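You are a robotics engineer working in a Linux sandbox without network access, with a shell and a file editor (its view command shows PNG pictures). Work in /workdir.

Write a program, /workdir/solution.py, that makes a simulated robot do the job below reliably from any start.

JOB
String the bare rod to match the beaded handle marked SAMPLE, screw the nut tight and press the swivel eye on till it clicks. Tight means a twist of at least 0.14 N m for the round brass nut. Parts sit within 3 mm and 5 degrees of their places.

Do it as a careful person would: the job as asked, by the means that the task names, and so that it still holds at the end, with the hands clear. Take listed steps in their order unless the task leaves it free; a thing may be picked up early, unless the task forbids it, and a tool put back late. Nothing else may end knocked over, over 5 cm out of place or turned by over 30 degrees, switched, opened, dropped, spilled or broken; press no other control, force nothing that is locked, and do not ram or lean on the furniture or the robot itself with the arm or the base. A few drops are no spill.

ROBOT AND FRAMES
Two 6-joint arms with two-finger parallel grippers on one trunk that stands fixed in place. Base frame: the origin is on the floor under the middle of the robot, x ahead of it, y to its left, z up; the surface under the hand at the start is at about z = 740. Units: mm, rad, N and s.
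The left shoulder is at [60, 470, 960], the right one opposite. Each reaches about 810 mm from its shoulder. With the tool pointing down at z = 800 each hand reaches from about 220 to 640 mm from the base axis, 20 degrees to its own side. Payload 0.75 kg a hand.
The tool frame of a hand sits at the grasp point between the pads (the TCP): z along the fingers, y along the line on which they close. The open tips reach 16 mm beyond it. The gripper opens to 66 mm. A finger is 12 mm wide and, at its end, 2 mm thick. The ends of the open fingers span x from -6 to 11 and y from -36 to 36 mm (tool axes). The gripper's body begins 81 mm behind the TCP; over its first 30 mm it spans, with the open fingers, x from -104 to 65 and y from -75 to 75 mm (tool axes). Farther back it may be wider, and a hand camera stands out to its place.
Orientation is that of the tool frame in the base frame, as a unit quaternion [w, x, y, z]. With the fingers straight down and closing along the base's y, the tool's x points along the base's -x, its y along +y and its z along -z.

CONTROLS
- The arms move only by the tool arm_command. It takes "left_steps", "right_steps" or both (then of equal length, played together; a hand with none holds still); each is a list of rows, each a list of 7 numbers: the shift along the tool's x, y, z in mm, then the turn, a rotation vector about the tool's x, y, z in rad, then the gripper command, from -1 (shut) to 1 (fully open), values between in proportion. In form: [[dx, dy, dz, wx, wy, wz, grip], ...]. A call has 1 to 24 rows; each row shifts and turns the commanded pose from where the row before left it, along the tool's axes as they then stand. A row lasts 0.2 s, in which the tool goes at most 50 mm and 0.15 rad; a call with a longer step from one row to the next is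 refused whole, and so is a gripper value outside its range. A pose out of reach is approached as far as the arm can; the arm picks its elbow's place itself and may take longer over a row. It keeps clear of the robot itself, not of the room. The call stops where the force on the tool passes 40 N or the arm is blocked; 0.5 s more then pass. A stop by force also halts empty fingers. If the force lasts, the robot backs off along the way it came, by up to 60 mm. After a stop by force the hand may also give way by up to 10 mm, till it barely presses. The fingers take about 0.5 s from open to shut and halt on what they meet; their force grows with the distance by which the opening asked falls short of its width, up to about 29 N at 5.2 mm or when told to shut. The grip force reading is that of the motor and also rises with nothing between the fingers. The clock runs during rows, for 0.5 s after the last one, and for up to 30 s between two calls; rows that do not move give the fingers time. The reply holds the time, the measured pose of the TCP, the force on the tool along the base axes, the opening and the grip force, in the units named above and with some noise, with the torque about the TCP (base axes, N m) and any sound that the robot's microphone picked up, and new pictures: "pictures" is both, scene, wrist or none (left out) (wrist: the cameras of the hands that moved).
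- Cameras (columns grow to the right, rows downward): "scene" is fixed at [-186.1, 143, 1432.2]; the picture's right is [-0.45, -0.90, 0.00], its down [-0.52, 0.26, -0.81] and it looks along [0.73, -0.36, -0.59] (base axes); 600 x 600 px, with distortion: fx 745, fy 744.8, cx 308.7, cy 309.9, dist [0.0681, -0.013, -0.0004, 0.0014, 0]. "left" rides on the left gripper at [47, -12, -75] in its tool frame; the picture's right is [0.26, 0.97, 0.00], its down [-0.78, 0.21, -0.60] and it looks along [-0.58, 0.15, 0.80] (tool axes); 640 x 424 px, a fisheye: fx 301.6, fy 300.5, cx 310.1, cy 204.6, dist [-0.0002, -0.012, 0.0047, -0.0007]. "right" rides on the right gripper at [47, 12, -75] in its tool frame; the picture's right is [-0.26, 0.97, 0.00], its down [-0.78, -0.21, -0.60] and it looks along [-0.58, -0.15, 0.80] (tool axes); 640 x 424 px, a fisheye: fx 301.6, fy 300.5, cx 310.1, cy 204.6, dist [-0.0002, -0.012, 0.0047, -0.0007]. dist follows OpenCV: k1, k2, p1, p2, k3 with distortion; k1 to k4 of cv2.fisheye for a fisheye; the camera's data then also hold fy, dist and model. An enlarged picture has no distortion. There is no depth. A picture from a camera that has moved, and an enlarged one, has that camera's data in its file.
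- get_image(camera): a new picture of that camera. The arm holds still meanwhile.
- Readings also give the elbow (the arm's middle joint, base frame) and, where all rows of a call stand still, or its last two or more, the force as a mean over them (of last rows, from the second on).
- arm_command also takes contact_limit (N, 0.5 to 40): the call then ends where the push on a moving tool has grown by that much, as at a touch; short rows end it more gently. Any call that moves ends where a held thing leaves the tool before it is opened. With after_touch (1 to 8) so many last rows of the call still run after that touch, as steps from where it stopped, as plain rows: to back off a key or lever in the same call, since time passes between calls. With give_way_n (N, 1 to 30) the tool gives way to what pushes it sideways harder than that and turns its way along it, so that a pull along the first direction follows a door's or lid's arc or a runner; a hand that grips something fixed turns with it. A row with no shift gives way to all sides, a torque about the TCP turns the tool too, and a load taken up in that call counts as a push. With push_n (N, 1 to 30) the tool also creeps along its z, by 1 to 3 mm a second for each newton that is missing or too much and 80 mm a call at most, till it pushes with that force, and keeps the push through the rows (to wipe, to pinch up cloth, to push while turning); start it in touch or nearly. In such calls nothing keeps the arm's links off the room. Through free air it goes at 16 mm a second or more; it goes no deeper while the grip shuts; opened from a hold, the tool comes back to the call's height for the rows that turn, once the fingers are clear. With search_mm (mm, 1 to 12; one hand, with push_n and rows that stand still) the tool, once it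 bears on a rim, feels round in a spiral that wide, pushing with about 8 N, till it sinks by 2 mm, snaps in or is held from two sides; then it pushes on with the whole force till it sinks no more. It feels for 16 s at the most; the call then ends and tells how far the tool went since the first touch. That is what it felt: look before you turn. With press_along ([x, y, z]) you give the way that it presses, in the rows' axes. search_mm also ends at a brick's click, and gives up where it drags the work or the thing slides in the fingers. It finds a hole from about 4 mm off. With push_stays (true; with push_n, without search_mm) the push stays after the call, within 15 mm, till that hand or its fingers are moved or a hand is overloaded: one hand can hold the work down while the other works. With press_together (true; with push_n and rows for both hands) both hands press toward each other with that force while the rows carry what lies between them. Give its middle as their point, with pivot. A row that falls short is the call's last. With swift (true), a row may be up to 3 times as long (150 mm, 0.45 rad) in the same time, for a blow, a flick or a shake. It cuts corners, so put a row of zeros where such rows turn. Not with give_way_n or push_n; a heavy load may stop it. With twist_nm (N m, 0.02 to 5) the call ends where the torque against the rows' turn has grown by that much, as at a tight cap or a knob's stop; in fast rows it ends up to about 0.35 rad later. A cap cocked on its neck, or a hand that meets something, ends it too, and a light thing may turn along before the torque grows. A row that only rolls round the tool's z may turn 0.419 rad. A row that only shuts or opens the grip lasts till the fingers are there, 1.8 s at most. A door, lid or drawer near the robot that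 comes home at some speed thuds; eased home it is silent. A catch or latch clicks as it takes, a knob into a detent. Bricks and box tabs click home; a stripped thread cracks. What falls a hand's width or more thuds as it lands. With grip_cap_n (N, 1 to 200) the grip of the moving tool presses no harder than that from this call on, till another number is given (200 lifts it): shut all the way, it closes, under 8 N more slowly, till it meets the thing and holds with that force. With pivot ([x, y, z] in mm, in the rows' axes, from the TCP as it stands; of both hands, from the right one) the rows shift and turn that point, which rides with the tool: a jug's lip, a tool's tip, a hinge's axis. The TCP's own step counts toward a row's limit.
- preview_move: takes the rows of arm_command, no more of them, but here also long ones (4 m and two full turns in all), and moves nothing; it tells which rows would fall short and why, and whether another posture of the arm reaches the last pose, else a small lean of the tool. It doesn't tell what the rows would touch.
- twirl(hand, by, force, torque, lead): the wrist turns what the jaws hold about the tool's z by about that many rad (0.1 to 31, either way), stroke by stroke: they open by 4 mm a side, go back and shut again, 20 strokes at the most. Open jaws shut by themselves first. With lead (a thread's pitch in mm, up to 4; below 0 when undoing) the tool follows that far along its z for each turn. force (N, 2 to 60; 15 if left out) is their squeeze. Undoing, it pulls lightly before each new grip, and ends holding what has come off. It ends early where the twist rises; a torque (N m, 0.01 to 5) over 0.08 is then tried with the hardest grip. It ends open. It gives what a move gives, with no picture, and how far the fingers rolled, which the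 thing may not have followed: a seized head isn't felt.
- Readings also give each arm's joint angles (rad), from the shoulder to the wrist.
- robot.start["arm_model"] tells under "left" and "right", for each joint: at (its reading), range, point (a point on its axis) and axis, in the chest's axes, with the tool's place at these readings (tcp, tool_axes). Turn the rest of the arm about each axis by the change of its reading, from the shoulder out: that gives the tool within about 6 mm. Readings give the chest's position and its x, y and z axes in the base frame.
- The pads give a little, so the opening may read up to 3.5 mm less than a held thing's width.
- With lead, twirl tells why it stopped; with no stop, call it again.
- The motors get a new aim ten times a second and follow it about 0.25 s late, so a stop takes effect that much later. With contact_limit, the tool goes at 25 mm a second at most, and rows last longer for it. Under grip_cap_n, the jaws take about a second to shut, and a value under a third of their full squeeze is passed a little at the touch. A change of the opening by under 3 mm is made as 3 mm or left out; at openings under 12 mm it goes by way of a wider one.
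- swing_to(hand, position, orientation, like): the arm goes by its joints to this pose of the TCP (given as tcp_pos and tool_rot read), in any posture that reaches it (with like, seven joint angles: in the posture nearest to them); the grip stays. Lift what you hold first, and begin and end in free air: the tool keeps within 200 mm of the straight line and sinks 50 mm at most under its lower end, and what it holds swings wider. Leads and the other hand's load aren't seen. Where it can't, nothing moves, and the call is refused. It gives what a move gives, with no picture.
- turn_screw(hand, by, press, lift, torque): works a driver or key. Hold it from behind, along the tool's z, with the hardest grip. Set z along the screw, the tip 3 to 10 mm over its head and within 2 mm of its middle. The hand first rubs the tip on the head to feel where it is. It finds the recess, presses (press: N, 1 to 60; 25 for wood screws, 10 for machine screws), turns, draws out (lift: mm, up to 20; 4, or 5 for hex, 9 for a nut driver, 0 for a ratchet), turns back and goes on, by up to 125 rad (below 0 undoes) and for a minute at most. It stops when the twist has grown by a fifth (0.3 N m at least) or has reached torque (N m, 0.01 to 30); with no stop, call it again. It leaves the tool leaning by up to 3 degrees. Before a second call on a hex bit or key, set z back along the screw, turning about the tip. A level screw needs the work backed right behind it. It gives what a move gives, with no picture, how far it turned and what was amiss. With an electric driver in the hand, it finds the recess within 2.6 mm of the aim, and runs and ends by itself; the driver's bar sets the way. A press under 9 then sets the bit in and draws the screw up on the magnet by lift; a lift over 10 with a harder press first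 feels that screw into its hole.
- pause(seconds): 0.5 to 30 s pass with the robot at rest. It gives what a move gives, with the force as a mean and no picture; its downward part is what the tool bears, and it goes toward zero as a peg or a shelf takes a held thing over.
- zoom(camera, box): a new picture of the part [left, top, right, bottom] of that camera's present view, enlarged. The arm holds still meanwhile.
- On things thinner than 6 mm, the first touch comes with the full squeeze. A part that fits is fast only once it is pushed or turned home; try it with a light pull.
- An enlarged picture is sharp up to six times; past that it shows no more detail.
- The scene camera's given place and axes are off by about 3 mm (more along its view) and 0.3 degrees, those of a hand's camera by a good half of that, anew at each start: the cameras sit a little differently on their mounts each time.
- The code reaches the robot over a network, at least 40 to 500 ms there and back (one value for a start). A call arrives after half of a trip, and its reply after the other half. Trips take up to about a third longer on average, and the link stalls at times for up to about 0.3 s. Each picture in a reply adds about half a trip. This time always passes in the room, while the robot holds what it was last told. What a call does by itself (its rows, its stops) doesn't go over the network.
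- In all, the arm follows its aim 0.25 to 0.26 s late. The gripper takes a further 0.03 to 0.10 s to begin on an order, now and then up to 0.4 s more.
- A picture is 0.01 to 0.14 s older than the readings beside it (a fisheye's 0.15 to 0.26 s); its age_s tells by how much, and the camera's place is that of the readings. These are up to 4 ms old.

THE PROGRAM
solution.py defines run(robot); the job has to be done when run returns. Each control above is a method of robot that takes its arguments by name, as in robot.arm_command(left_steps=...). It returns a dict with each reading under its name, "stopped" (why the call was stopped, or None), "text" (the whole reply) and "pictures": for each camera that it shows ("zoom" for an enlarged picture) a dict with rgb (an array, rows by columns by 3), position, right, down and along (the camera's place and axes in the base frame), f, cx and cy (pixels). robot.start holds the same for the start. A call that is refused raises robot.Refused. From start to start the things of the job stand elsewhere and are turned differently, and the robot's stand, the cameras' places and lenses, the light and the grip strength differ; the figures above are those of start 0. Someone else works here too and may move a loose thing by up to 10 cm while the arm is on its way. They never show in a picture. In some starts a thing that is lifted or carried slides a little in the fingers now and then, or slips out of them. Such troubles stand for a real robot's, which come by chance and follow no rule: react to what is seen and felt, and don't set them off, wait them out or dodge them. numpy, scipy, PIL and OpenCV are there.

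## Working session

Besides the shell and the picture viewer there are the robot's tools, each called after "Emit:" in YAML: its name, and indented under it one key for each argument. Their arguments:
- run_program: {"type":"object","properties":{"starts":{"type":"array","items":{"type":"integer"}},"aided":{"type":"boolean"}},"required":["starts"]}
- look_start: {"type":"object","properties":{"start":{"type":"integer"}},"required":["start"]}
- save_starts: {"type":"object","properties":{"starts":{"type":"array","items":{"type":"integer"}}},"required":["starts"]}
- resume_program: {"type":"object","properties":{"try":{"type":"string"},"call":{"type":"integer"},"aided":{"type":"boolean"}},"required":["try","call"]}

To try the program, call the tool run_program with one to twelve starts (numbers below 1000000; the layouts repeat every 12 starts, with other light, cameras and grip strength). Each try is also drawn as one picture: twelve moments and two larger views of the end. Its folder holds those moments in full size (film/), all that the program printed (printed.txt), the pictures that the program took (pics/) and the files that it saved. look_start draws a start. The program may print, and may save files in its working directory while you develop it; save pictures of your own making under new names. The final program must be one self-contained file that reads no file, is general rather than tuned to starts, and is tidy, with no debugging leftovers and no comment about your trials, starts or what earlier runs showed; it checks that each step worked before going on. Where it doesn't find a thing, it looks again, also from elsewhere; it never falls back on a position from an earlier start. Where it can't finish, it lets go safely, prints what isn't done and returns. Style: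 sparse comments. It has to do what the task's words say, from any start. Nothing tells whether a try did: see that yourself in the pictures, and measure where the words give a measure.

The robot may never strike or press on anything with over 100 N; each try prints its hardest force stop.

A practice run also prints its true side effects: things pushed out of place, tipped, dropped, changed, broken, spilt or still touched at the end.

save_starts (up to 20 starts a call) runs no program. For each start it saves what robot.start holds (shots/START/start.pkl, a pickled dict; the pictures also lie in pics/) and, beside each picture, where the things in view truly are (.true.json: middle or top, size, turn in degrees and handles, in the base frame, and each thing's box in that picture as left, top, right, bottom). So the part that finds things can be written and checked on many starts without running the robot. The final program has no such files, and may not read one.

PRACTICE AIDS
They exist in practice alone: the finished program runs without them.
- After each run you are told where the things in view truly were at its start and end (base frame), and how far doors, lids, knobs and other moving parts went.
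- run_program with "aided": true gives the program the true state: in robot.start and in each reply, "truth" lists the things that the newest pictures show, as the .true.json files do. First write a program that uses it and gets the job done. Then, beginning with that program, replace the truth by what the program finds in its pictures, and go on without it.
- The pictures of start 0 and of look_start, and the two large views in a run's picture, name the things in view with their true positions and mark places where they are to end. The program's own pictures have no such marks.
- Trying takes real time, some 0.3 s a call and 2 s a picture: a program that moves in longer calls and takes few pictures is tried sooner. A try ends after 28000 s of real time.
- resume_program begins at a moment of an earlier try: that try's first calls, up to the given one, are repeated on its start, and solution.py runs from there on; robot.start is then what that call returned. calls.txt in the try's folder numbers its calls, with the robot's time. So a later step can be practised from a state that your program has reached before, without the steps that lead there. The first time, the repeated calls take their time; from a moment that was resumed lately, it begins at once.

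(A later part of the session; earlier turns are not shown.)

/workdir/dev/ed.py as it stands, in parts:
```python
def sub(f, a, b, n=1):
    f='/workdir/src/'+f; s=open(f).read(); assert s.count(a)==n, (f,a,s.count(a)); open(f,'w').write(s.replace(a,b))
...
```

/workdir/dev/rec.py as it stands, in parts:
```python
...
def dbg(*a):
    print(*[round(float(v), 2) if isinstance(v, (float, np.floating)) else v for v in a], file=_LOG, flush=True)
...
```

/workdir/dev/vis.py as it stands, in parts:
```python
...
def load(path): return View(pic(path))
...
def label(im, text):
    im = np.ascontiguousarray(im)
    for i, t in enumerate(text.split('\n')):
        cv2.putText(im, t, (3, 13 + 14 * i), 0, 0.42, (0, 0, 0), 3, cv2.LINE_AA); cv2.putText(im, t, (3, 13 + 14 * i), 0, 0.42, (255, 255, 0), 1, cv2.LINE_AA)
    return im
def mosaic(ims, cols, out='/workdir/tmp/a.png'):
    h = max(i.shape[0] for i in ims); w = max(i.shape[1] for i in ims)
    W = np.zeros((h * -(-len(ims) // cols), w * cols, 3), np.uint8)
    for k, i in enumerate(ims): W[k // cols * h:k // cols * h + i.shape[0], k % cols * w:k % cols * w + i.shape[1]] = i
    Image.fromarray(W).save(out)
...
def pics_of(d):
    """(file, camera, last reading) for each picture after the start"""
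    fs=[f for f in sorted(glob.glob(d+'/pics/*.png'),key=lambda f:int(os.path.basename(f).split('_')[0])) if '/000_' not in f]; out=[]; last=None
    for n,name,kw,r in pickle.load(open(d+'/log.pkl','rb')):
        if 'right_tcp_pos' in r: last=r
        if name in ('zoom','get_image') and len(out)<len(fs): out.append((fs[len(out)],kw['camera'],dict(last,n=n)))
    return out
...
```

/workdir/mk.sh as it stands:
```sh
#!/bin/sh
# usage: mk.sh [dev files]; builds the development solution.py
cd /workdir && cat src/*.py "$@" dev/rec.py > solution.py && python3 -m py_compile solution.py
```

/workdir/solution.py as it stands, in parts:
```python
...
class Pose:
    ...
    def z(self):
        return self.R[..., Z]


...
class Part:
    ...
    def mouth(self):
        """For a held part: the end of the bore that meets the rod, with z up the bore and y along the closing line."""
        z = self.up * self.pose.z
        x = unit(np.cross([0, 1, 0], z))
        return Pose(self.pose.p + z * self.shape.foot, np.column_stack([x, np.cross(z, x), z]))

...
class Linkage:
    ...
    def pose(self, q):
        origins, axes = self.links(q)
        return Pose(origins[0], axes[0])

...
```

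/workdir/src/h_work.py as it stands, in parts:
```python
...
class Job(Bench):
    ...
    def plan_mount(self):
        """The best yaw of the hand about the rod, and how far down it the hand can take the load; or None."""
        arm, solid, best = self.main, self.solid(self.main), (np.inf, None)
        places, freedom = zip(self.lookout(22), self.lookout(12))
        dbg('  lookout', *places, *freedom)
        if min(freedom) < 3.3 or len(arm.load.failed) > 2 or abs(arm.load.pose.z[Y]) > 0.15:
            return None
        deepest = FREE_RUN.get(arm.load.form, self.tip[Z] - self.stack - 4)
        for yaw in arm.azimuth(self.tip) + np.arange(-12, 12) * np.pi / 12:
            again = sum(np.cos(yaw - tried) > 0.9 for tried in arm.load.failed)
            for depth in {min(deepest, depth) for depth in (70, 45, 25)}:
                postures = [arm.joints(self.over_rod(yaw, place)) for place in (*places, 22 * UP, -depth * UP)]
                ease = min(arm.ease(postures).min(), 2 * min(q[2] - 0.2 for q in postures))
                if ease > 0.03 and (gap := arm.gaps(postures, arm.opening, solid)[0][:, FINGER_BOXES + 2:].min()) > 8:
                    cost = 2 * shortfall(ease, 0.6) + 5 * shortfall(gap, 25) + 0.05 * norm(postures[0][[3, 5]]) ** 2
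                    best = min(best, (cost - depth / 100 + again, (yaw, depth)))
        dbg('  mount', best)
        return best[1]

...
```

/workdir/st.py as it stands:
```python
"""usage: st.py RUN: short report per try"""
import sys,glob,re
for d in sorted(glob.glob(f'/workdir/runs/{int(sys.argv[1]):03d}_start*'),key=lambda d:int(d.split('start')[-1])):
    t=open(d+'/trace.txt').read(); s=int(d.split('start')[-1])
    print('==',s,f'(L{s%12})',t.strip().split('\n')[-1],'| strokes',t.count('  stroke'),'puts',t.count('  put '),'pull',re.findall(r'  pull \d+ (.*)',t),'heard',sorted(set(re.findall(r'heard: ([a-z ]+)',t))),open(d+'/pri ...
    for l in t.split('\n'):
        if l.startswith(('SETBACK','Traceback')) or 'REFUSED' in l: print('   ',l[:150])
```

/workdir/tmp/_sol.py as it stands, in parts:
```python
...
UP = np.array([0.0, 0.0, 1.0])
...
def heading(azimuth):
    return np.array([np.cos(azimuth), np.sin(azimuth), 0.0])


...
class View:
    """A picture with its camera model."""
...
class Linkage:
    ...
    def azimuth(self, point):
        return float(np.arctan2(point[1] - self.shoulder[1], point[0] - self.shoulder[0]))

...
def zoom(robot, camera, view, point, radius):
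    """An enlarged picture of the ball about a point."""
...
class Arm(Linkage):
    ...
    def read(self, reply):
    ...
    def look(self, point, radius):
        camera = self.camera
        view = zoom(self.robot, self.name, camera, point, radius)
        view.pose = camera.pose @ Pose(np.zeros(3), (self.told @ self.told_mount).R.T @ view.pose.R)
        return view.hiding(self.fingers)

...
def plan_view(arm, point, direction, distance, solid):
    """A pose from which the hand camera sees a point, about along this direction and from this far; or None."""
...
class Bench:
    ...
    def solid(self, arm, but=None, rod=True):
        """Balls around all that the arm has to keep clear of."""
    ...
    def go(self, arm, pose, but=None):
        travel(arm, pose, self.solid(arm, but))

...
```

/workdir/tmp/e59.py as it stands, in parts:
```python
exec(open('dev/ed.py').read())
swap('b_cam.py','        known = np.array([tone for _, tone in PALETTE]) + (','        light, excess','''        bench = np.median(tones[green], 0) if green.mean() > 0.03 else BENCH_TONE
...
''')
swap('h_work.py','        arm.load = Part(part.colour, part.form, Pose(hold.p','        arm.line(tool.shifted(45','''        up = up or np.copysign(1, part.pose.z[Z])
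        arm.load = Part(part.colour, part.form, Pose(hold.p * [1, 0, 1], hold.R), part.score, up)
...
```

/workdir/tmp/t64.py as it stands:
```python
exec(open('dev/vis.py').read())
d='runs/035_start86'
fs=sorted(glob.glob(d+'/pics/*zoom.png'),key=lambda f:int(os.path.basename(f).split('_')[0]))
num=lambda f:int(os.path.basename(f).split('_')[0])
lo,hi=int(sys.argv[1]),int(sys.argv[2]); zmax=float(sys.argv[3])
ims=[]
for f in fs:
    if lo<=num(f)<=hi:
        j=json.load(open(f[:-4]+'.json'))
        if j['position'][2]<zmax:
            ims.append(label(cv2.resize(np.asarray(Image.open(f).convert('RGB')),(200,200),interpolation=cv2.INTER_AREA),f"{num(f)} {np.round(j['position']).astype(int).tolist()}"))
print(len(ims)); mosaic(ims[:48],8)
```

```bash
cd /workdir; python3 st.py 36; for s in 86 64 60 69; do echo "--- $s"; grep -E "^== fetch|inspect|load |put |SETBACK|spot|mount" runs/036_start$s/trace.txt | cut -c1-125; done; cat > tmp/t69.py <<'E'
exec(open('dev/vis.py').read())
ims=[]
for s in (86,64,60,69):
    d=f'runs/036_start{s}'
    P={r['n']:f for f,c,r in pics_of(d)}
    L=open(d+'/trace.txt').read().splitlines()
    last=[r['truth'] for n,name,kw,r in pickle.load(open(d+'/log.pkl','rb')) if r.get('truth')][-1]
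    print(s,[{k:v for k,v in t.items() if k in('centre','tilt_deg','tilt','tilted')} for t in last if 'cup' in t['name']])
    row=[]; prev=None
    for x in L:
        if x.startswith('  inspect'): prev=x
        if x.startswith('  closed'): row.append(prev)
        if x.startswith('  spot') and float(x.split()[4])>.48: row.append(x)
    row=[label(cv2.resize(np.asarray(Image.open(P[int(x.split()[1])]).convert('RGB')),(180,180),interpolation=cv2.INTER_AREA),f"{s} {x.split()[1]}") for x in row][:8]
    ims+=row+[np.zeros((180,180,3),'uint8')]*(8-len(row))
mosaic(ims,8)
E
OMP_NUM_THREADS=1 python3 tmp/t69.py
```

```text
== 60 (L0) real 411.03 cpu 93.61 | strokes 0 puts 3 pull [] heard ['thud'] 
    SETBACK 151 the brass cup did not go onto the rod
== 64 (L4) real 318.69 cpu 94.31 | strokes 0 puts 1 pull [] heard ['thud'] 
    SETBACK 42 the brass cup is not where it was
== 69 (L9) real 393.55 cpu 90.83 | strokes 0 puts 3 pull [] heard ['thud'] 
    SETBACK 137 the brass cup did not go onto the rod
    SETBACK 149 the brass cup did not go onto the rod
    SETBACK 160 the brass cup did not go onto the rod
== 86 (L2) real 299.66 cpu 91.36 | strokes 0 puts 1 pull [] heard [] 
--- 86
== fetch brass cup [342.02  81.4  749.29] 0.71 call 40 t 110.2
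  inspect 44 brass cup 0.78 [339.52  78.6  746.17] [-2.5  -2.8  -3.12] 0.77
  inspect 46 brass cup 0.88 [339.15  77.64 746.26] [ 0.09 -0.53  0.18] 0.04
  inspect 48 brass cup 0.9 [338.76  77.6  746.17] [-0.27 -0.2  -0.02] 0.12
  load 54 0.94 22.6 [ 5.13 -0.34 13.39] [-0.19 -0.34 -0.07] 0.17 [-0.7   0.   -0.72]
  mount (inf, None)
  put [300.5  -76.16 759.35] [ 1.19  1.22  0.87 -0.38  1.61 -0.55]
== fetch brass cup [304.54 -87.26 753.21] 0.9 call 59 t 148.6
  inspect 61 brass cup 0.82 [301.37 -87.27 751.96] [-3.17 -0.   -1.26] 90.0
  inspect 63 brass cup 0.85 [301.56 -87.71 752.08] [ 0.18 -0.45  0.15] 90.09
  inspect 65 brass cup 0.89 [301.36 -87.39 752.22] [-0.17  0.23  0.19] 90.01
  load 72 0.91 22.6 [ 5.28 -0.38  9.79] [-0.16 -0.38 -0.39] 0.12 [-0.91 -0.    0.41]
  mount (np.float64(-0.5532327899970277), (np.float64(-1.4507027742795051), 70))
  load 75 0.96 22.0 [ 5.45 -0.16  9.88] [0.17 0.22 0.09] 0.34 [-0.91 -0.    0.41]
  load 77 0.95 22.0 [ 5.48 -0.27  9.91] [ 0.03 -0.1   0.03] 0.08 [-0.91 -0.    0.41]
  spot 88 brass cup 0.78 0.83 [-1.06 -1.9   0.53] [-0. -0. -1.]
== fetch brass cup [ 452.89 -437.72  750.42] 0.89 call 88 t 191.5
  inspect 92 brass cup 0.81 [ 450.54 -434.87  753.94] [-2.35  2.85  3.53] 178.09
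  inspect 94 brass cup 0.91 [ 448.86 -435.82  754.22] [-0.3  -0.53  0.35] 179.17
  inspect 96 brass cup 0.95 [ 450.01 -435.77  754.21] [ 0.52 -0.01 -0.1 ] 179.22
  load 102 0.96 22.6 [ 4.57 -0.26 12.87] [ 0.73 -0.26 -0.52] 0.57 [-0.71 -0.    0.71]
  mount (np.float64(3.537996425666212), (np.float64(1.4309239815100425), 45))
  load 106 0.9 22.2 [ 4.71 -0.3  13.22] [ 0.15 -0.04  0.34] 0.04 [-0.71 -0.01  0.71]
  load 108 0.91 22.2 [ 4.63 -0.19 13.19] [-0.08  0.11 -0.03] 0.05 [-0.71 -0.    0.71]
  spot 121 brass cup 0.0 0.0 [0. 0. 0.] [0. 0. 1.]
  spot 124 brass cup 0.75 0.91 [ 0.52 -2.78  0.68] [-0.   -0.01  1.  ]
--- 64
== fetch brass cup [ 606.88 -145.35  749.82] 0.5 call 38 t 112.2
  inspect 42 brass cup 0.15 [ 606.34 -145.35  755.3 ] [-0.54 -0.    5.48] 136.94
SETBACK 42 the brass cup is not where it was
== fetch brass cup [566.42  69.36 749.45] 0.81 call 46 t 135.4
  inspect 51 brass cup 0.81 [561.24  60.73 758.01] [-5.18 -8.63  8.56] 1.07
  inspect 53 brass cup 0.87 [562.4   61.79 757.19] [ 0.65 -0.13  0.32] 0.38
  inspect 55 brass cup 0.91 [561.99  61.58 756.42] [ 0.38 -0.3  -0.26] 0.3
  load 62 0.92 22.7 [ 4.59  0.11 14.15] [0.65 0.11 0.07] 0.28 [-0.7   0.01 -0.72]
  put [307.59 -35.36 759.02] [-0.92  1.03  1.33 -1.22  0.63 -1.24]
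== fetch brass cup [303.64 -49.81 753.78] 0.9 call 68 t 178.4
  inspect 73 brass cup 0.86 [306.98 -47.6  752.97] [ 3.34  2.21 -0.81] 89.68
  inspect 75 brass cup 0.9 [307.23 -47.69 752.31] [ 0.24 -0.06  0.  ] 89.71
  inspect 77 brass cup 0.92 [306.77 -47.7  752.67] [-0.42 -0.    0.45] 89.59
  load 86 0.94 22.7 [3.61 0.06 8.34] [ 0.15  0.06 -0.31] 0.11 [-0.96  0.    0.26]
  mount (np.float64(-0.5078403256001751), (np.float64(3.1420626651986128), 70))
  load 89 0.96 22.7 [ 3.4  -0.21  8.22] [-0.22 -0.27 -0.11] 0.13 [-0.96  0.    0.26]
  load 91 0.96 22.7 [ 3.47 -0.28  8.2 ] [ 0.07 -0.06 -0.02] 0.03 [-0.96  0.    0.26]
  spot 100 brass cup 0.84 0.88 [-0.91 -2.46  0.83] [-0.   -0.01 -1.  ]
== fetch brass cup [ 446.26 -327.41  750.52] 0.91 call 100 t 229.7
  inspect 105 brass cup 0.83 [ 442.12 -325.99  753.86] [-4.14  1.41  3.33] 179.04
  inspect 107 brass cup 0.94 [ 443.06 -325.54  753.69] [ 0.41  0.14 -0.1 ] 179.51
  inspect 109 brass cup 0.96 [ 443.17 -325.49  753.67] [-0.1  -0.07  0.  ] 179.62
  load 116 0.96 22.7 [ 2.91 -0.21 13.67] [-0.38 -0.21 -0.01] 0.19 [-0.7   0.    0.71]
  mount (np.float64(3.723896709309172), (np.float64(1.3099226234704957), 45))
  load 120 0.93 22.7 [ 2.97 -0.05 13.69] [0.06 0.16 0.02] 0.08 [-0.7   0.    0.71]
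  load 122 0.93 22.7 [ 3.1  -0.04 13.78] [0.14 0.   0.09] 0.1 [-0.7   0.    0.71]
  spot 132 brass cup 0.0 0.0 [0. 0. 0.] [0. 0. 1.]
  spot 135 brass cup 0.8 0.9 [-0.68 -0.67  0.78] [-0. -0.  1.]
--- 60
== fetch brass cup [ 641.24 -273.29  749.86] 0.81 call 34 t 121.1
  inspect 38 brass cup 0.82 [ 643.48 -275.2   748.82] [ 2.24 -1.91 -1.04] 0.46
  inspect 40 brass cup 0.88 [ 643.27 -274.59  746.44] [0.44 0.43 0.02] 0.05
  inspect 42 brass cup 0.92 [ 642.84 -274.7   746.14] [-0.31 -0.23 -0.13] 0.1
  load 49 0.93 22.7 [ 4.43  0.2  12.1 ] [ 0.2   0.2  -0.34] 0.49 [-0.59  0.   -0.81]
  mount (inf, None)
  put [ 356.49 -175.3   759.08] [ 1.06  0.79  1.79 -1.09  0.7   2.23]
== fetch brass cup [ 359.52 -175.49  746.53] 0.9 call 54 t 171.3
  inspect 59 brass cup 0.84 [ 360.2  -175.01  746.44] [ 0.68  0.48 -0.09] 0.34
  inspect 61 brass cup 0.9 [ 360.31 -175.09  746.24] [-0.07 -0.28 -0.02] 0.36
  inspect 63 brass cup 0.93 [ 360.5  -174.65  746.16] [-0.    0.3  -0.02] 0.45
  load 69 0.94 22.8 [ 4.88  0.12 12.87] [-0.5   0.12  0.1 ] 0.63 [-0.7  -0.01 -0.71]
  mount (inf, None)
  put [ 359.97 -108.42  757.87] [0.64 0.85 1.77 1.56 0.59 0.81]
== fetch brass cup [361.85 -95.17 752.38] 0.9 call 74 t 217.6
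  inspect 77 brass cup 0.7 [359.75 -93.3  751.56] [-2.1   1.88 -0.81] 90.5
  inspect 79 brass cup 0.78 [359.68 -93.36 752.4 ] [-0.06 -0.05  0.74] 90.47
  inspect 81 brass cup 0.88 [359.63 -93.48 752.53] [-0.03 -0.15  0.19] 90.56
  load 87 0.93 22.6 [4.16 0.56 9.63] [ 0.4   0.56 -1.05] 0.28 [ 0.96 -0.    0.28]
  mount (np.float64(-0.40351498331944596), (np.float64(1.7578170499119237), 70))
  load 90 0.96 22.6 [4.29 0.22 9.61] [ 0.13 -0.34 -0.02] 0.16 [0.96 0.   0.28]
  load 92 0.96 22.6 [4.38 0.07 9.58] [ 0.09 -0.15 -0.03] 0.04 [0.96 0.   0.28]
  spot 101 brass cup 0.0 0.0 [0. 0. 0.] [ 0. -0. -1.]
  spot 103 brass cup 0.78 0.91 [-0.74  0.71  0.27] [ 0. -0. -1.]
== fetch brass cup [ 461.02 -539.97  751.83] 0.82 call 103 t 279.9
  inspect 107 brass cup 0.9 [ 453.33 -534.32  753.25] [-7.68  5.65  1.42] 179.25
  inspect 109 brass cup 0.94 [ 453.66 -533.57  753.55] [0.31 0.38 0.15] 179.42
  inspect 111 brass cup 0.96 [ 453.54 -533.47  753.77] [-0.23 -0.04  0.14] 179.44
  load 120 0.96 22.3 [ 3.69  0.17 13.88] [-0.11  0.17  0.39] 0.11 [-0.7   0.01  0.71]
  mount (inf, None)
  put [352.14 -18.23 763.82] [ 1.23  0.99  1.48 -1.46  0.69  2.19]
== fetch brass cup [360.12 -14.47 753.32] 0.9 call 126 t 332.9
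  inspect 128 brass cup 0.71 [361.04 -12.44 752.54] [ 0.91  2.03 -0.78] 89.74
  inspect 130 brass cup 0.8 [360.95 -12.26 752.98] [-0.08  0.17  0.61] 90.05
  inspect 132 brass cup 0.84 [361.17 -12.29 752.91] [ 0.25 -0.03  0.03] 89.98
  load 138 0.9 22.6 [3.8  0.28 8.58] [0.26 0.28 0.09] 0.03 [-1. -0. -0.]
  mount (np.float64(-0.19377912641087247), (np.float64(-0.8627931747097413), 70))
  load 141 0.86 22.6 [3.71 0.23 8.65] [-0.09 -0.04  0.07] 0.09 [-1.  0. -0.]
  load 143 0.87 22.6 [3.65 0.28 8.58] [-0.05  0.05 -0.07] 0.05 [-1.  0. -0.]
SETBACK 151 the brass cup did not go onto the rod
  mount (np.float64(-0.19748738348873218), (np.float64(1.7551517218549), 70))
  load 157 0.87 22.6 [3.7  0.07 8.78] [ 0.04 -0.21  0.2 ] 0.36 [-1. -0. -0.]
  load 159 0.86 22.6 [3.59 0.07 8.63] [-0.1   0.   -0.15] 0.1 [-1. -0. -0.]
  spot 170 brass cup 0.0 0.0 [0. 0. 0.] [0. 0. 1.]
  spot 172 brass cup 0.73 0.9 [-0.8   1.44  0.38] [ 0. -0.  1.]
--- 69
== fetch brass cup [594.97 128.91 749.7 ] 0.58 call 42 t 117.0
  inspect 48 brass cup 0.85 [602.15 130.41 749.77] [7.18 1.5  0.07] 0.87
  inspect 50 brass cup 0.88 [600.14 129.5  745.91] [-0.58 -0.58 -0.37] 0.4
  inspect 52 brass cup 0.91 [599.36 129.24 746.07] [0.1  0.36 0.01] 0.28
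  load 60 0.95 21.8 [ 3.6  -0.34 13.74] [-0.64 -0.34  0.02] 0.19 [-0.69  0.   -0.72]
  put [309.43 -45.96 760.61] [-0.92  1.12  1.08 -0.87  0.86 -1.4 ]
== fetch brass cup [304.93 -57.82 754.52] 0.9 call 66 t 165.8
  inspect 71 brass cup 0.77 [301.52 -53.68 751.52] [-3.42  4.13 -3.  ] 90.05
  inspect 73 brass cup 0.8 [301.65 -53.4  752.29] [0.1  0.27 0.42] 90.04
  inspect 75 brass cup 0.85 [301.14 -53.62 752.4 ] [-0.39 -0.15  0.29] 89.96
  load 81 0.92 22.6 [3.94 0.3  9.85] [-0.33  0.3   0.15] 0.31 [-0.98  0.    0.21]
  mount (np.float64(-0.5503509849785072), (np.float64(2.6674581340089247), 70))
  load 84 0.92 22.6 [3.77 0.29 9.85] [-0.17 -0.02 -0.  ] 0.23 [-0.98  0.    0.21]
  load 86 0.92 22.6 [3.87 0.19 9.84] [ 0.1  -0.1  -0.01] 0.05 [-0.98  0.    0.21]
  spot 95 brass cup 0.76 0.88 [-0.3   2.5   1.53] [-0.    0.01 -1.  ]
== fetch brass cup [ 457.16 -469.91  750.07] 0.89 call 95 t 222.3
  inspect 100 brass cup 0.81 [ 459.77 -470.11  754.84] [ 2.61 -0.2   4.77] 179.14
  inspect 102 brass cup 0.88 [ 458.82 -470.59  755.21] [ 0.01 -0.25  0.35] 179.76
  inspect 104 brass cup 0.94 [ 458.35 -470.44  755.5 ] [-0.38  0.18  0.28] 179.83
  load 110 0.95 22.2 [ 3.74  0.18 14.39] [0.23 0.18 0.33] 0.39 [-0.69 -0.    0.72]
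  mount (inf, None)
  put [ 435.83 -623.63  764.07] [-0.78  0.94  1.62  0.97  1.13 -2.52]
== fetch brass cup [ 441.44 -615.33  751.37] 0.9 call 115 t 265.2
  inspect 117 brass cup 0.51 [ 440.14 -611.19  750.18] [-1.31  4.13 -1.19] 89.51
  inspect 119 brass cup 0.75 [ 440.22 -611.2   752.49] [ 0.1  -0.14  0.94] 90.96
  inspect 121 brass cup 0.77 [ 440.05 -611.23  752.79] [-0.22  0.04  0.47] 90.27
  load 127 0.87 22.6 [ 3.78 -0.08 11.47] [ 0.39 -0.08  0.98] 1.77 [-0.87  0.   -0.5 ]
  mount (np.float64(-0.45942936344206764), (np.float64(1.8805837441680127), 70))
  load 130 0.76 22.6 [ 1.83 -0.42 15.77] [-1.95 -0.34  4.3 ] 0.36 [-0.87  0.   -0.5 ]
  load 132 0.79 22.6 [ 1.9  -0.62 15.37] [ 0.07 -0.2  -0.4 ] 0.33 [-0.87 -0.   -0.5 ]
SETBACK 137 the brass cup did not go onto the rod
  mount (np.float64(-0.45965690373089574), (np.float64(-0.7368720505886382), 70))
  load 142 0.8 22.6 [ 1.68 -0.45 15.56] [-0.22  0.17  0.19] 0.22 [-0.87  0.   -0.5 ]
  load 144 0.79 22.6 [ 1.64 -0.35 15.47] [-0.04  0.1  -0.09] 0.17 [-0.86 -0.   -0.5 ]
SETBACK 149 the brass cup did not go onto the rod
  mount (np.float64(-0.45307907884920445), (np.float64(-0.21232036459845316), 70))
  load 153 0.67 22.6 [ 1.75 -0.54 15.7 ] [ 0.12 -0.19  0.23] 0.38 [-0.87 -0.   -0.5 ]
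  load 155 0.69 22.6 [ 1.73 -0.32 15.67] [-0.03  0.22 -0.03] 0.17 [-0.87 -0.   -0.5 ]
SETBACK 160 the brass cup did not go onto the rod
  put [ 509.75 -646.23  760.09] [-0.09  0.91  1.64 -1.31  0.77  2.29]
== fetch brass cup [ 512.13 -656.9   746.89] 0.9 call 167 t 360.6
  inspect 169 brass cup 0.64 [ 512.48 -653.96  742.77] [ 0.35  2.94 -4.12] 8.76
  inspect 171 brass cup 0.74 [ 510.88 -652.4   748.7 ] [-1.31  1.21  3.76] 1.01
  inspect 174 brass cup 0.83 [ 510.79 -652.02  747.61] [-0.17  0.32 -0.57] 0.55
  load 180 0.88 22.6 [ 5.13 -0.04 12.61] [-0.11 -0.04  0.14] 0.34 [-0.07  0.   -1.  ]
  mount (np.float64(-0.683202093601021), (np.float64(0.5741558906653489), 70))
  load 182 0.84 22.6 [ 5.41  0.11 12.87] [0.29 0.14 0.26] 0.21 [-0.07  0.   -1.  ]
  load 184 0.85 22.6 [ 5.3   0.21 12.99] [-0.12  0.1   0.13] 0.03 [-0.07  0.   -1.  ]
  spot 193 brass cup 0.72 0.9 [-0.41 -1.44  1.31] [-0.  0.  1.]
86 [{'centre': [465.0, -170.0, 801.0], 'tilt': 180}, {'centre': [465.0, -170.0, 813.0], 'tilt': 0}]
64 [{'centre': [465.0, -70.0, 801.0], 'tilt': 180}, {'centre': [464.0, -70.0, 813.0], 'tilt': 0}]
60 [{'centre': [466.0, -270.0, 801.0], 'tilt': 180}, {'centre': [466.0, -270.0, 813.0], 'tilt': 0}]
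69 [{'centre': [465.0, -220.0, 801.0], 'tilt': 180}, {'centre': [466.0, -220.0, 813.0], 'tilt': 0}]
```

View /workdir/tmp/a.png

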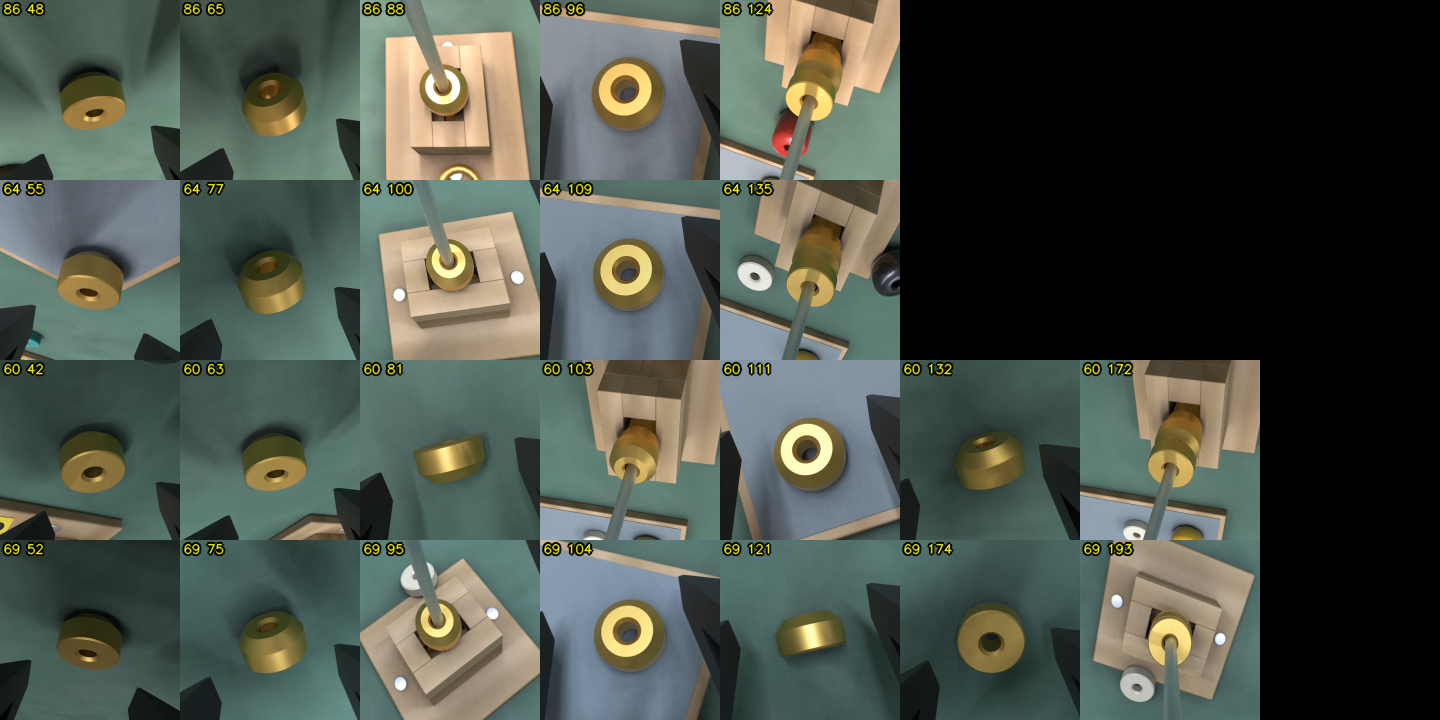

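```bash
cd /workdir && python3 - <<'E'
exec(open('dev/ed.py').read())
sub('h_work.py','''        if min(freedom) < 3.3 or len(arm.load.failed) > 2 or abs(arm.load.pose.z[Y]) > 0.15:
''','''        from_below = arm.load.form == "cup" and arm.load.mouth.z[Z] > 0.5
        if min(freedom) < 3.3 or len(arm.load.failed) > 2 or abs(arm.load.pose.z[Y]) > 0.15 or from_below:
''')
E
python3 dev/final.py
sed -i "s#d='runs/035_start86'#d=sys.argv[4]#" tmp/t64.py; python3 tmp/t64.py 490 700 1400 runs/035_start85; sed -n '495,616p' runs/035_start85/calls.txt | awk '{printf "%s:%s:%s ",$1,$2,substr($4,1,2)}'; ls runs/035_start85/film
```

```text
unused in outline {'eye'}
never read {'__str__', 'run', '__matmul__', '__call__'}
1985 lines; over 120: 13 over 135: 0
18
495:918.6:ar 496:918.7:zo 497:923.5:ar 498:923.7:zo 499:925.8:ar 500:926.0:zo 501:927.8:ar 502:928.0:zo 503:929.9:ar 504:930.9:ar 505:932.2:ar 506:933.2:ar 507:935.3:ar 508:935.5:zo 509:941.4:ar 510:946.9:ar 511:949.1:ar 512:949.3:zo 513:951.0:ar 514:951.2:zo 515:952.6:ar 516:953.9:ar 517:955.0:ar 518:956.4:ar 519:957.9:ar 520:959.4:ar 521:961.2:ar 522:961.4:zo 523:967.9:ar 524:973.4:ar 525:975.0:ar 526:975.2:zo 527:977.8:ar 528:977.9:zo 529:980.5:ar 530:981.5:ar 531:983.9:ar 532:985.2:ar 533:986.2:ar 534:987.3:ar 535:988.4:ar 536:989.4:ar 537:990.5:ar 538:991.5:ar 539:992.6:ar 540:993.7:ar 541:994.7:ar 542:995.8:ar 543:996.8:ar 544:997.9:ar 545:999.0:ar 546:1000.2:ar 547:1001.3:pa 548:1002.4:ar 549:1004.8:ar 550:1005.7:sw 551:1005.9:zo 552:1009.0:ar 553:1009.1:zo 554:1011.8:ar 555:1012.8:ar 556:1013.9:ar 557:1015.0:ar 558:1017.7:ar 559:1019.0:ar 560:1020.0:ar 561:1021.1:ar 562:1022.2:ar 563:1023.7:ar 564:1024.8:ar 565:1025.8:ar 566:1027.0:ar 567:1028.1:ar 568:1029.1:ar 569:1030.2:ar 570:1031.2:ar 571:1032.3:ar 572:1034.0:ar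 573:1034.1:zo 574:1035.7:ar 575:1035.8:zo 576:1037.6:ar 577:1039.2:pa 578:1040.2:ar 579:1042.5:ar 580:1042.7:zo 581:1046.1:ar 582:1046.3:zo 583:1049.1:ar 584:1050.2:ar 585:1051.3:ar 586:1052.3:ar 587:1053.4:ar 588:1055.6:ar 589:1056.7:pa 590:1057.8:ar 591:1060.3:ar 592:1061.1:sw 593:1062.4:ar 594:1062.6:zo 595:1065.0:ar 596:1065.2:zo 597:1067.8:ar 598:1068.9:ar 599:1070.0:ar 600:1071.0:ar 601:1072.1:ar 602:1074.4:ar 603:1075.7:ar 604:1076.8:ar 605:1077.8:ar 606:1078.9:ar 607:1079.9:ar 608:1081.0:ar 609:1082.0:ar 610:1083.1:ar 611:1084.2:ar 612:1085.8:ar 613:1086.9:ar 614:1089.2:ar 615:1090.3:pa 616:1095.4:ar 00_0s.png
01_38s.png
02_108s.png
03_153s.png
04_196s.png
05_247s.png
06_350s.png
07_446s.png
08_553s.png
09_688s.png
10_941s.png
11_1095s.png
```

View /workdir/tmp/a.png

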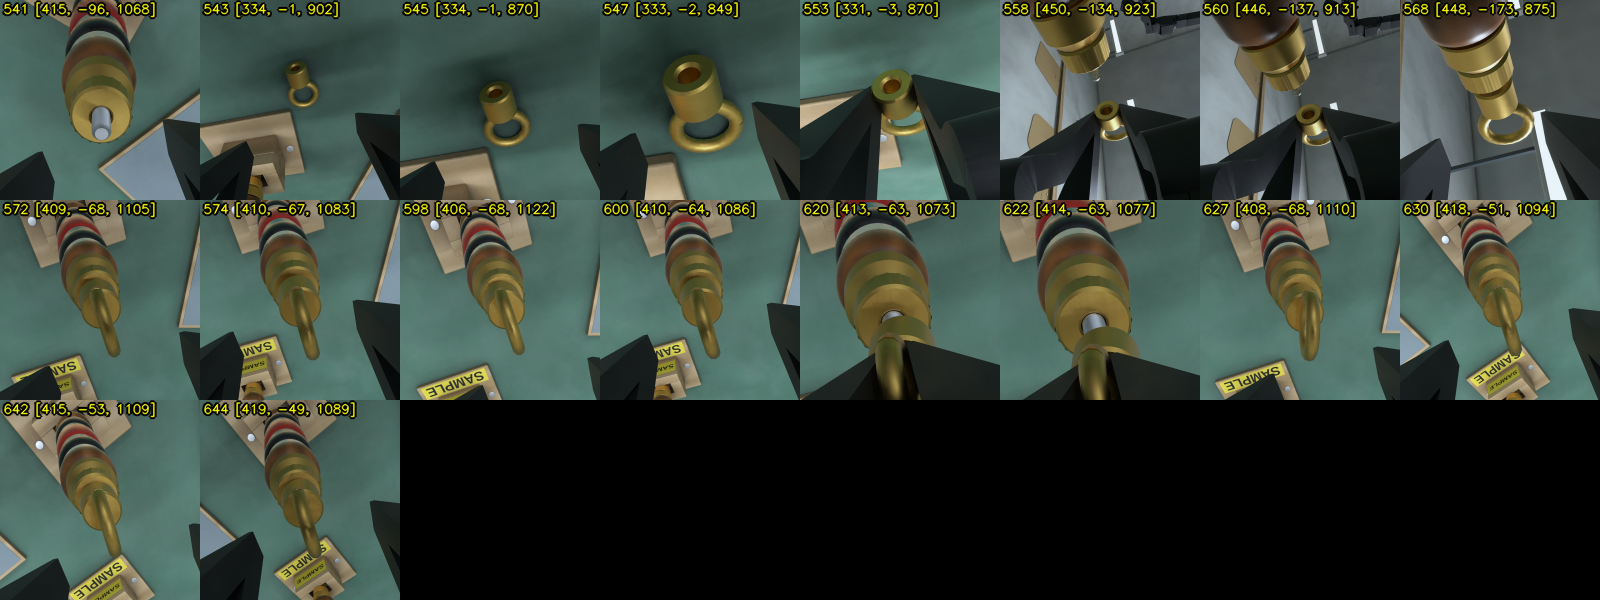

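```bash
cd /workdir && for d in runs/033_start*; do echo "$d: $(grep -c '^  press' $d/trace.txt) $(grep '^  press' $d/trace.txt | tail -1 | cut -c1-130)"; done; for d in runs/032_start*; do echo "$d: $(grep -c '^  press' $d/trace.txt) $(grep '^  press' $d/trace.txt | tail -1 | cut -c1-130)"; done; for s in 61 64 66; do echo "--- $s"; grep -B6 -A16 '^  ring' runs/033_start$s/trace.txt | cut -c1-150; done
```

```text
runs/033_start60: 4   press 543 15 [ 4.6  2.1 23.2] [-0.25 -0.97  5.42] 4.7 [-3.65 -1.87]
runs/033_start61: 7   press 615 24 [-4.3 -4.  16.1] [-0.37 -1.31  5.86] 4.6 [3.96 1.59]
runs/033_start62: 3   press 489 12 [-3.9 -2.8 15.1] [ 0.3  -1.15  4.84] 4.8 [-2.13 -1.23]
runs/033_start63: 4   press 540 15 [-1.8 -0.8 20.5] [-0.08 -0.13  5.62] 4.8 [2.24 0.16]
runs/033_start64: 7   press 656 24 [ 5.5  6.1 18.3] [-1.31 -0.07  4.43] 4.8 [4.37 3.06]
runs/033_start65: 4   press 489 15 [ 2.   0.5 19.6] [-0.56 -0.02  4.6 ] 4.7 [ 0.76 -2.54]
runs/033_start66: 6   press 549 21 [-7.8 -8.  12.9] [-0.41 -0.17 10.43] 3.3 [3.49 5.08]
runs/033_start67: 4   press 524 15 [ 7.6  3.5 25.8] [ 0.15 -0.53  5.56] 4.7 [-2.84  0.21]
runs/033_start68: 3   press 590 12 [ 5.   3.1 20.6] [-0.03 -0.62  5.57] 4.8 [-0.51 -0.16]
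runs/033_start69: 3   press 550 12 [-1.1 -0.9 13.8] [-0.89 -0.64  5.32] 4.7 [-1.02 -1.83]
runs/033_start70: 8   press 712 27 [-7.8 -4.8 16. ] [-0.66 -0.93  5.5 ] 4.7 [3.69 1.67]
runs/033_start71: 7   press 486 24 [ 4.   1.5 19.6] [-0.04 -0.47  5.16] 4.8 [1.56 3.09]
runs/032_start48: 3   press 497 12 [ 0.1 -0.2 20.2] [0.37 0.61 4.56] 4.6
runs/032_start49: 7   press 560 24 [-1.4 -1.4 17.5] [-3.3  -2.98  5.68] 4.8
runs/032_start50: 9   press 499 30 [-5.2 -3.8 17.8] [-2.06 -2.49  4.28] 5.1
runs/032_start51: 0 
runs/032_start52: 8   press 661 27 [ 6.5  6.2 24.9] [-1.18 -4.31  4.88] 4.8
runs/032_start53: 2   press 523 9 [-0.5  1.3 13.2] [ 0.3  -2.92  5.02] 4.8
runs/032_start54: 5   press 551 18 [ 6.9  6.4 22.3] [-1.4  -4.96  5.56] 4.7
runs/032_start55: 8   press 510 27 [ 1.8  1.4 18.4] [-1.97 -1.84  5.75] 4.7
runs/032_start56: 8   press 611 27 [-5.  -4.  18.1] [-2.73 -3.57  5.25] 4.6
runs/032_start57: 5   press 530 18 [ 6.   3.3 25.8] [ 0.73 -0.53  5.06] 4.8
runs/032_start58: 9   press 554 30 [ 1.3  1.4 24.1] [-1.67 -1.51  5.24] 4.8
runs/032_start59: 6   press 511 21 [ 1.9  0.3 13.8] [-3.15 -0.56  6.18] 4.8
--- 61
  spot 600 brass eye 0.88 0.93 [-1.29 -0.08  0.53] [ 0. -0.  1.]
  spot 602 brass eye 0.85 0.92 [ 0.03 -0.25  0.12] [ 0.   -0.01  1.  ]
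   settle [ 0.28 -1.85 -0.11] [-4.1 -5.3  1.1]
   settle [ 0.82 -1.4  -2.97] [-11.2 -11.3  -5.5]
   settle [ 0.37 -0.12  1.51] [14.1 14.3  4.3]
   settle [ 0.11  0.06 -0.58] [3.5 3.8 4. ]
  ring 607 4.7
  press 609 6 [11.4 11.6  9.6] [-0.72  0.16  7.83] 4.8 [ 0.15 -0.81]
  press 610 9 [-5.1 -3.8  0.8] [-1.54 -0.76  7.93] 4.7 [ 0.58 -0.91]
  press 611 12 [-10.6  -9.4   0.6] [-1.79 -0.99  7.44] 4.7 [ 1.51 -0.45]
  press 612 15 [-8.  -7.1  4.6] [-1.17 -1.16  7.39] 4.7 [2.58 0.14]
  press 613 18 [-5.9 -4.8  8.9] [-0.7  -0.46  6.85] 4.7 [3.28 0.84]
  press 614 21 [-0.4 -1.2 13.3] [-0.43 -0.79  6.36] 4.6 [3.71 1.12]
  # 615 arm_command heard: snap
  press 615 24 [-4.3 -4.  16.1] [-0.37 -1.31  5.86] 4.6 [3.96 1.59]
  eased [0.46 0.39 8.15]
real 2407.62 cpu 249.4
--- 64
  spot 642 brass eye 0.88 0.92 [ 0.32 -0.03  0.3 ] [ 0. -0.  1.]
   settle [-1.43  0.99 -1.07] [-4.6 -5.3 -0.8]
   settle [-1.03  0.56 -2.9 ] [0.3 0.7 1.4]
   settle [ 0.42 -0.24  4.46] [-2.3 -2.  -5.2]
   settle [0.68 0.56 1.01] [15.6 13.5  4.6]
   settle [-0.56 -0.66  0.11] [14.8 12.5  3.5]
  ring 648 4.2
  press 650 6 [5.3 3.8 3.9] [-1.34 -1.11  9.78] 4.5 [0.34 0.15]
  press 651 9 [2.4 2.3 4.4] [-1.21 -0.85  9.2 ] 4.5 [1.14 0.82]
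  press 652 12 [-9.5 -9.3 -0.6] [-1.57 -1.33  9.01] 4.5 [1.87 1.33]
  press 653 15 [-10.   -8.5   0.8] [-1.02 -0.77  6.03] 4.8 [2.81 2.13]
  press 654 18 [ 4.7  5.4 13.1] [-0.46 -0.16  5.84] 4.8 [3.42 2.59]
  press 655 21 [-6.5 -6.3  9.2] [-1.13 -0.62  5.55] 4.8 [3.7  2.69]
  # 656 arm_command heard: snap
  press 656 24 [ 5.5  6.1 18.3] [-1.31 -0.07  4.43] 4.8 [4.37 3.06]
  eased [ 0.02  1.57 10.58]
real 2138.81 cpu 146.98
--- 66
  spot 536 brass eye 0.87 0.96 [0.03 0.29 0.14] [ 0. -0.  1.]
   settle [-0.33  0.13 -1.16] [-12.  -12.4  -6. ]
   settle [-0.52 -0.41  5.58] [-3.  -3.6 -5. ]
   settle [0.15 0.17 2.26] [10.4 10.8  1.6]
   settle [ 0.05 -0.12 -1.1 ] [15.5 14.9  4.8]
   settle [-0.77 -1.13  2.3 ] [-1.6 -2.  -4.1]
  ring 542 3.0
  press 544 6 [-12.  -12.3  -0.8] [-3.12 -3.69 13.26] 3.0 [0.42 0.76]
  press 545 9 [3.5 2.8 7.3] [-0.59 -1.05 12.88] 3.0 [2.29 2.97]
  press 546 12 [-8.9 -7.9  3.7] [-0.49 -1.34 12.41] 3.0 [2.64 3.6 ]
  press 547 15 [-6.8 -7.6  6.5] [-0.48 -0.74 11.72] 3.0 [2.94 4.4 ]
  press 548 18 [-8.7 -9.2  8.6] [-0.44 -0.39 11.52] 3.0 [3.23 4.85]
  # 549 arm_command heard: snap
  press 549 21 [-7.8 -8.  12.9] [-0.41 -0.17 10.43] 3.3 [3.49 5.08]
  eased [ 0.04 -0.09 10.89]
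real 2222.81 cpu 151.89
```

```bash
cd /workdir && cat > dev/e11.py <<'E'
def run(robot):
    def show(r):
        dbg(*[f"{k}={r[k]}" for k in r if k.startswith('right_')])
    def truth():
        for t in REC.truth or []:
            if t['name'] in ('swivel eye', 'bare handle rod', 'round brass nut'): dbg({k: v for k, v in t.items() if k in ('name', 'centre', 'tilt', 'turn', 'yaw', 'top')})
    show(robot.start); truth()
    job = Job(robot)
    arm, left = job.arms
    p = np.array([465, -70, 975.])
    arm.look(p, 25)
    zoom(robot, 'scene', View(robot.start['pictures']['scene']), p, 40)
    job.rod, job.sample, job.tip, job.stack = np.array([465, -70, 740.]), np.array([650, -155, 740.]), np.array([465, -70, 972.]), 1002
    for a in (0, 0.6):
        pose = plan_view(left, p, heading(left.azimuth(p) + a) - 0.3 * UP, 200, job.solid(left))
        if pose:
            job.go(left, pose); left.look(p, 30)
    show(robot.pause(seconds=0.5)); truth()
E
./mk.sh dev/e11.py
```

```text
(no output)
```

Emit:
resume_program:
  try: "035_start85"
  call: 545
  aided: true

```text
start 85: the program crashed; ended at 999 s after 0 calls; force stops 0; side effects: hd eye is still touched; picture: runs/037_start85/film.png
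truly, at the start (base frame, mm): brass end cup middle [283.0, 138.0, 746.0], turned 96.0 degrees; brown bead middle [533.0, -166.0, 749.0], turned 23.0 degrees; cream spacer middle [303.0, 80.0, 744.0], turned -96.0 degrees; black bead middle [559.0, -70.0, 749.0], turned -55.0 degrees; teal spacer middle [439.0, -155.0, 744.0], turned -41.0 degrees; long red bead middle [584.0, 72.0, 763.0], turned 175.0 degrees; teal spacer middle [517.0, 134.0, 752.0], turned 145.0 degrees; black bead middle [370.0, -233.0, 757.0], turned 0.0 degrees; cream spacer middle [357.0, 81.0, 744.0], turned -58.0 degrees; brown bead middle [365.0, -100.0, 749.0], turned -101.0 degrees; brass end cup middle [395.0, -352.0, 754.0], turned 91.0 degrees; round brass nut middle [498.0, -418.0, 744.0], turned -89.0 degrees; swivel eye middle [408.0, -12.0, 746.0], turned 95.0 degrees; bare handle rod middle [465.0, -70.0, 860.0], turned -90.0 degrees; pink spacer middle [454.0, -291.0, 752.0], turned 91.0 degrees; finished sample handle middle [650.0, -155.0, 875.0], turned -90.0 degrees
truly, at the end (base frame, mm): brass end cup middle [465.0, -70.0, 801.0], turned 43.0 degrees; brown bead middle [465.0, -71.0, 932.0], turned -158.0 degrees; cream spacer middle [465.0, -70.0, 829.0], turned -119.0 degrees; black bead middle [465.0, -71.0, 906.0], turned -30.0 degrees; teal spacer middle [465.0, -71.0, 855.0], turned -107.0 degrees; long red bead middle [465.0, -71.0, 874.0], turned 36.0 degrees; teal spacer middle [465.0, -71.0, 893.0], turned 66.0 degrees; black bead middle [465.0, -71.0, 842.0], turned 73.0 degrees; cream spacer middle [465.0, -71.0, 919.0], turned -79.0 degrees; brown bead middle [465.0, -70.0, 816.0], turned -155.0 degrees; brass end cup middle [465.0, -71.0, 947.0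], turned 9.0 degrees; round brass nut middle [465.0, -71.0, 957.0], turned -28.0 degrees; swivel eye middle [464.0, -72.0, 983.0], turned 180.0 degrees; bare handle rod middle [465.0, -70.0, 860.0], turned -90.0 degrees; finished sample handle middle [650.0, -155.0, 875.0], turned -90.0 degrees; yellow bead middle [483.0, 91.0, 757.0], turned 71.0 degrees
Traceback (most recent call last):
  File "solution.py", line 2083, in run
    try: _run(REC)
         ~~~~^^^^^
  File "solution.py", line 2027, in run
    job = Job(robot)
  File "solution.py", line 1286, in __init__
    self.arms = [Arm(robot, "right"), Arm(robot, "left")]
                 ~~~^^^^^^^^^^^^^^^^
  File "solution.py", line 859, in __init__
    self.lens = robot.start["pictures"][name]
                ~~~~~~~~~~~~~~~~~~~~~~~^^^^^^
KeyError: 'right'
```

```bash
cd /workdir && head -5 runs/037_start85/trace.txt | cut -c1-400; sed -i "s/^    job = Job(robot)/    robot.start['pictures'] = {c: robot.get_image(camera=c)['pictures'][c] for c in ('scene', 'left', 'right')}; truth()\n    job = Job(robot)/" dev/e11.py && ./mk.sh dev/e11.py
```

```text
right_tcp_pos=[465.3, -70.1, 993.5] right_tool_rot=[0.043, 0.013, 0.998, 0.045] right_wrist_force=[-15.8, -16.3, 28.2] right_moment=[0.08, -0.13, 0.01] right_opening=4.8 right_gripper_force=5.3 right_joint angles=[0.778, 0.759, 0.0, 0.627, 0.002, 1.632, 0.805] right_elbow=[237.9, -295.1, 1136.9]
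{'name': 'round brass nut', 'centre': [465.0, -71.0, 957.0], 'yaw': -28.0, 'tilt': 0}
{'name': 'swivel eye', 'centre': [464.0, -72.0, 983.0], 'yaw': 180.0, 'tilt': 7}
{'name': 'bare handle rod', 'centre': [465.0, -70.0, 860.0], 'yaw': -90.0, 'tilt': 0}
Traceback (most recent call last):
```

Emit:
resume_program:
  try: "035_start85"
  call: 545
  aided: true

```text
start 85: the program ran to its end; ended at 1011 s after 11 calls; force stops 0; side effects: hd eye is still touched; picture: runs/038_start85/film.png
truly, at the start (base frame, mm): brass end cup middle [283.0, 138.0, 746.0], turned 96.0 degrees; brown bead middle [533.0, -166.0, 749.0], turned 23.0 degrees; cream spacer middle [303.0, 80.0, 744.0], turned -96.0 degrees; black bead middle [559.0, -70.0, 749.0], turned -55.0 degrees; teal spacer middle [439.0, -155.0, 744.0], turned -41.0 degrees; long red bead middle [584.0, 72.0, 763.0], turned 175.0 degrees; teal spacer middle [517.0, 134.0, 752.0], turned 145.0 degrees; black bead middle [370.0, -233.0, 757.0], turned 0.0 degrees; cream spacer middle [357.0, 81.0, 744.0], turned -58.0 degrees; brown bead middle [365.0, -100.0, 749.0], turned -101.0 degrees; brass end cup middle [395.0, -352.0, 754.0], turned 91.0 degrees; round brass nut middle [498.0, -418.0, 744.0], turned -89.0 degrees; swivel eye middle [408.0, -12.0, 746.0], turned 95.0 degrees; bare handle rod middle [465.0, -70.0, 860.0], turned -90.0 degrees; pink spacer middle [454.0, -291.0, 752.0], turned 91.0 degrees; finished sample handle middle [650.0, -155.0, 875.0], turned -90.0 degrees
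truly, at the end (base frame, mm): brass end cup middle [465.0, -70.0, 801.0], turned 43.0 degrees; brown bead middle [465.0, -71.0, 932.0], turned -158.0 degrees; cream spacer middle [465.0, -70.0, 829.0], turned -119.0 degrees; black bead middle [466.0, -71.0, 906.0], turned -30.0 degrees; teal spacer middle [465.0, -71.0, 855.0], turned -107.0 degrees; long red bead middle [465.0, -71.0, 874.0], turned 36.0 degrees; teal spacer middle [465.0, -71.0, 893.0], turned 66.0 degrees; black bead middle [465.0, -71.0, 842.0], turned 73.0 degrees; cream spacer middle [466.0, -71.0, 919.0], turned -79.0 degrees; brown bead middle [465.0, -70.0, 816.0], turned -155.0 degrees; brass end cup middle [466.0, -71.0, 947.0], turned 9.0 degrees; round brass nut middle [465.0, -70.0, 957.0], turned -28.0 degrees; swivel eye middle [464.0, -72.0, 983.0], turned 180.0 degrees; bare handle rod middle [465.0, -70.0, 860.0], turned -90.0 degrees; finished sample handle middle [650.0, -155.0, 875.0], turned -90.0 degrees; yellow bead middle [483.0, 91.0, 757.0], turned 71.0 degrees
```

```bash
cd /workdir; python3 dev/final.py | tail -1; cut -c1-300 runs/038_start85/trace.txt; python3 - <<'E'
exec(open('dev/vis.py').read())
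fs=sorted(glob.glob('runs/038_start85/pics/*zoom.png'),key=lambda f:int(os.path.basename(f).split('_')[0]))[-4:]
mosaic([label(cv2.resize(np.asarray(Image.open(f).convert('RGB')),(420,420),interpolation=cv2.INTER_AREA),f[-12:]) for f in fs],4)
E
```

```text
1985 lines; over 120: 13 over 135: 0
right_tcp_pos=[465.3, -70.1, 993.5] right_tool_rot=[0.043, 0.013, 0.998, 0.045] right_wrist_force=[-15.8, -16.3, 28.2] right_moment=[0.08, -0.13, 0.01] right_opening=4.8 right_gripper_force=5.3 right_joint angles=[0.778, 0.759, 0.0, 0.627, 0.002, 1.632, 0.805] right_elbow=[237.9, -295.1, 1136.9]
{'name': 'round brass nut', 'centre': [465.0, -71.0, 957.0], 'yaw': -28.0, 'tilt': 0}
{'name': 'swivel eye', 'centre': [464.0, -72.0, 983.0], 'yaw': 180.0, 'tilt': 7}
{'name': 'bare handle rod', 'centre': [465.0, -70.0, 860.0], 'yaw': -90.0, 'tilt': 0}
{'name': 'round brass nut', 'centre': [465.0, -71.0, 957.0], 'yaw': -28.0, 'tilt': 0}
{'name': 'swivel eye', 'centre': [464.0, -72.0, 983.0], 'yaw': 180.0, 'tilt': 7}
{'name': 'bare handle rod', 'centre': [465.0, -70.0, 860.0], 'yaw': -90.0, 'tilt': 0}
camera right [  3.78   0.64 -10.44] 0.69
camera left [-0.04  1.11  1.03] 0.93
right_tcp_pos=[465.2, -69.7, 993.7] right_tool_rot=[0.043, 0.013, 0.998, 0.045] right_wrist_force=[-4.3, -3.2, 37.4] right_mean force=[-3.17, -3.11, 37.26] right_moment=[-0.13, 0.14, 0.0] right_opening=4.8 right_gripper_force=5.7 right_joint angles=[0.778, 0.761, 0.0, 0.625, 0.002, 1.632, 0.805] rig
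{'name': 'round brass nut', 'centre': [465.0, -70.0, 957.0], 'yaw': -28.0, 'tilt': 0}
{'name': 'swivel eye', 'centre': [464.0, -72.0, 983.0], 'yaw': 180.0, 'tilt': 7}
{'name': 'bare handle rod', 'centre': [465.0, -70.0, 860.0], 'yaw': -90.0, 'tilt': 0}
real 75.5 cpu 0.81
```

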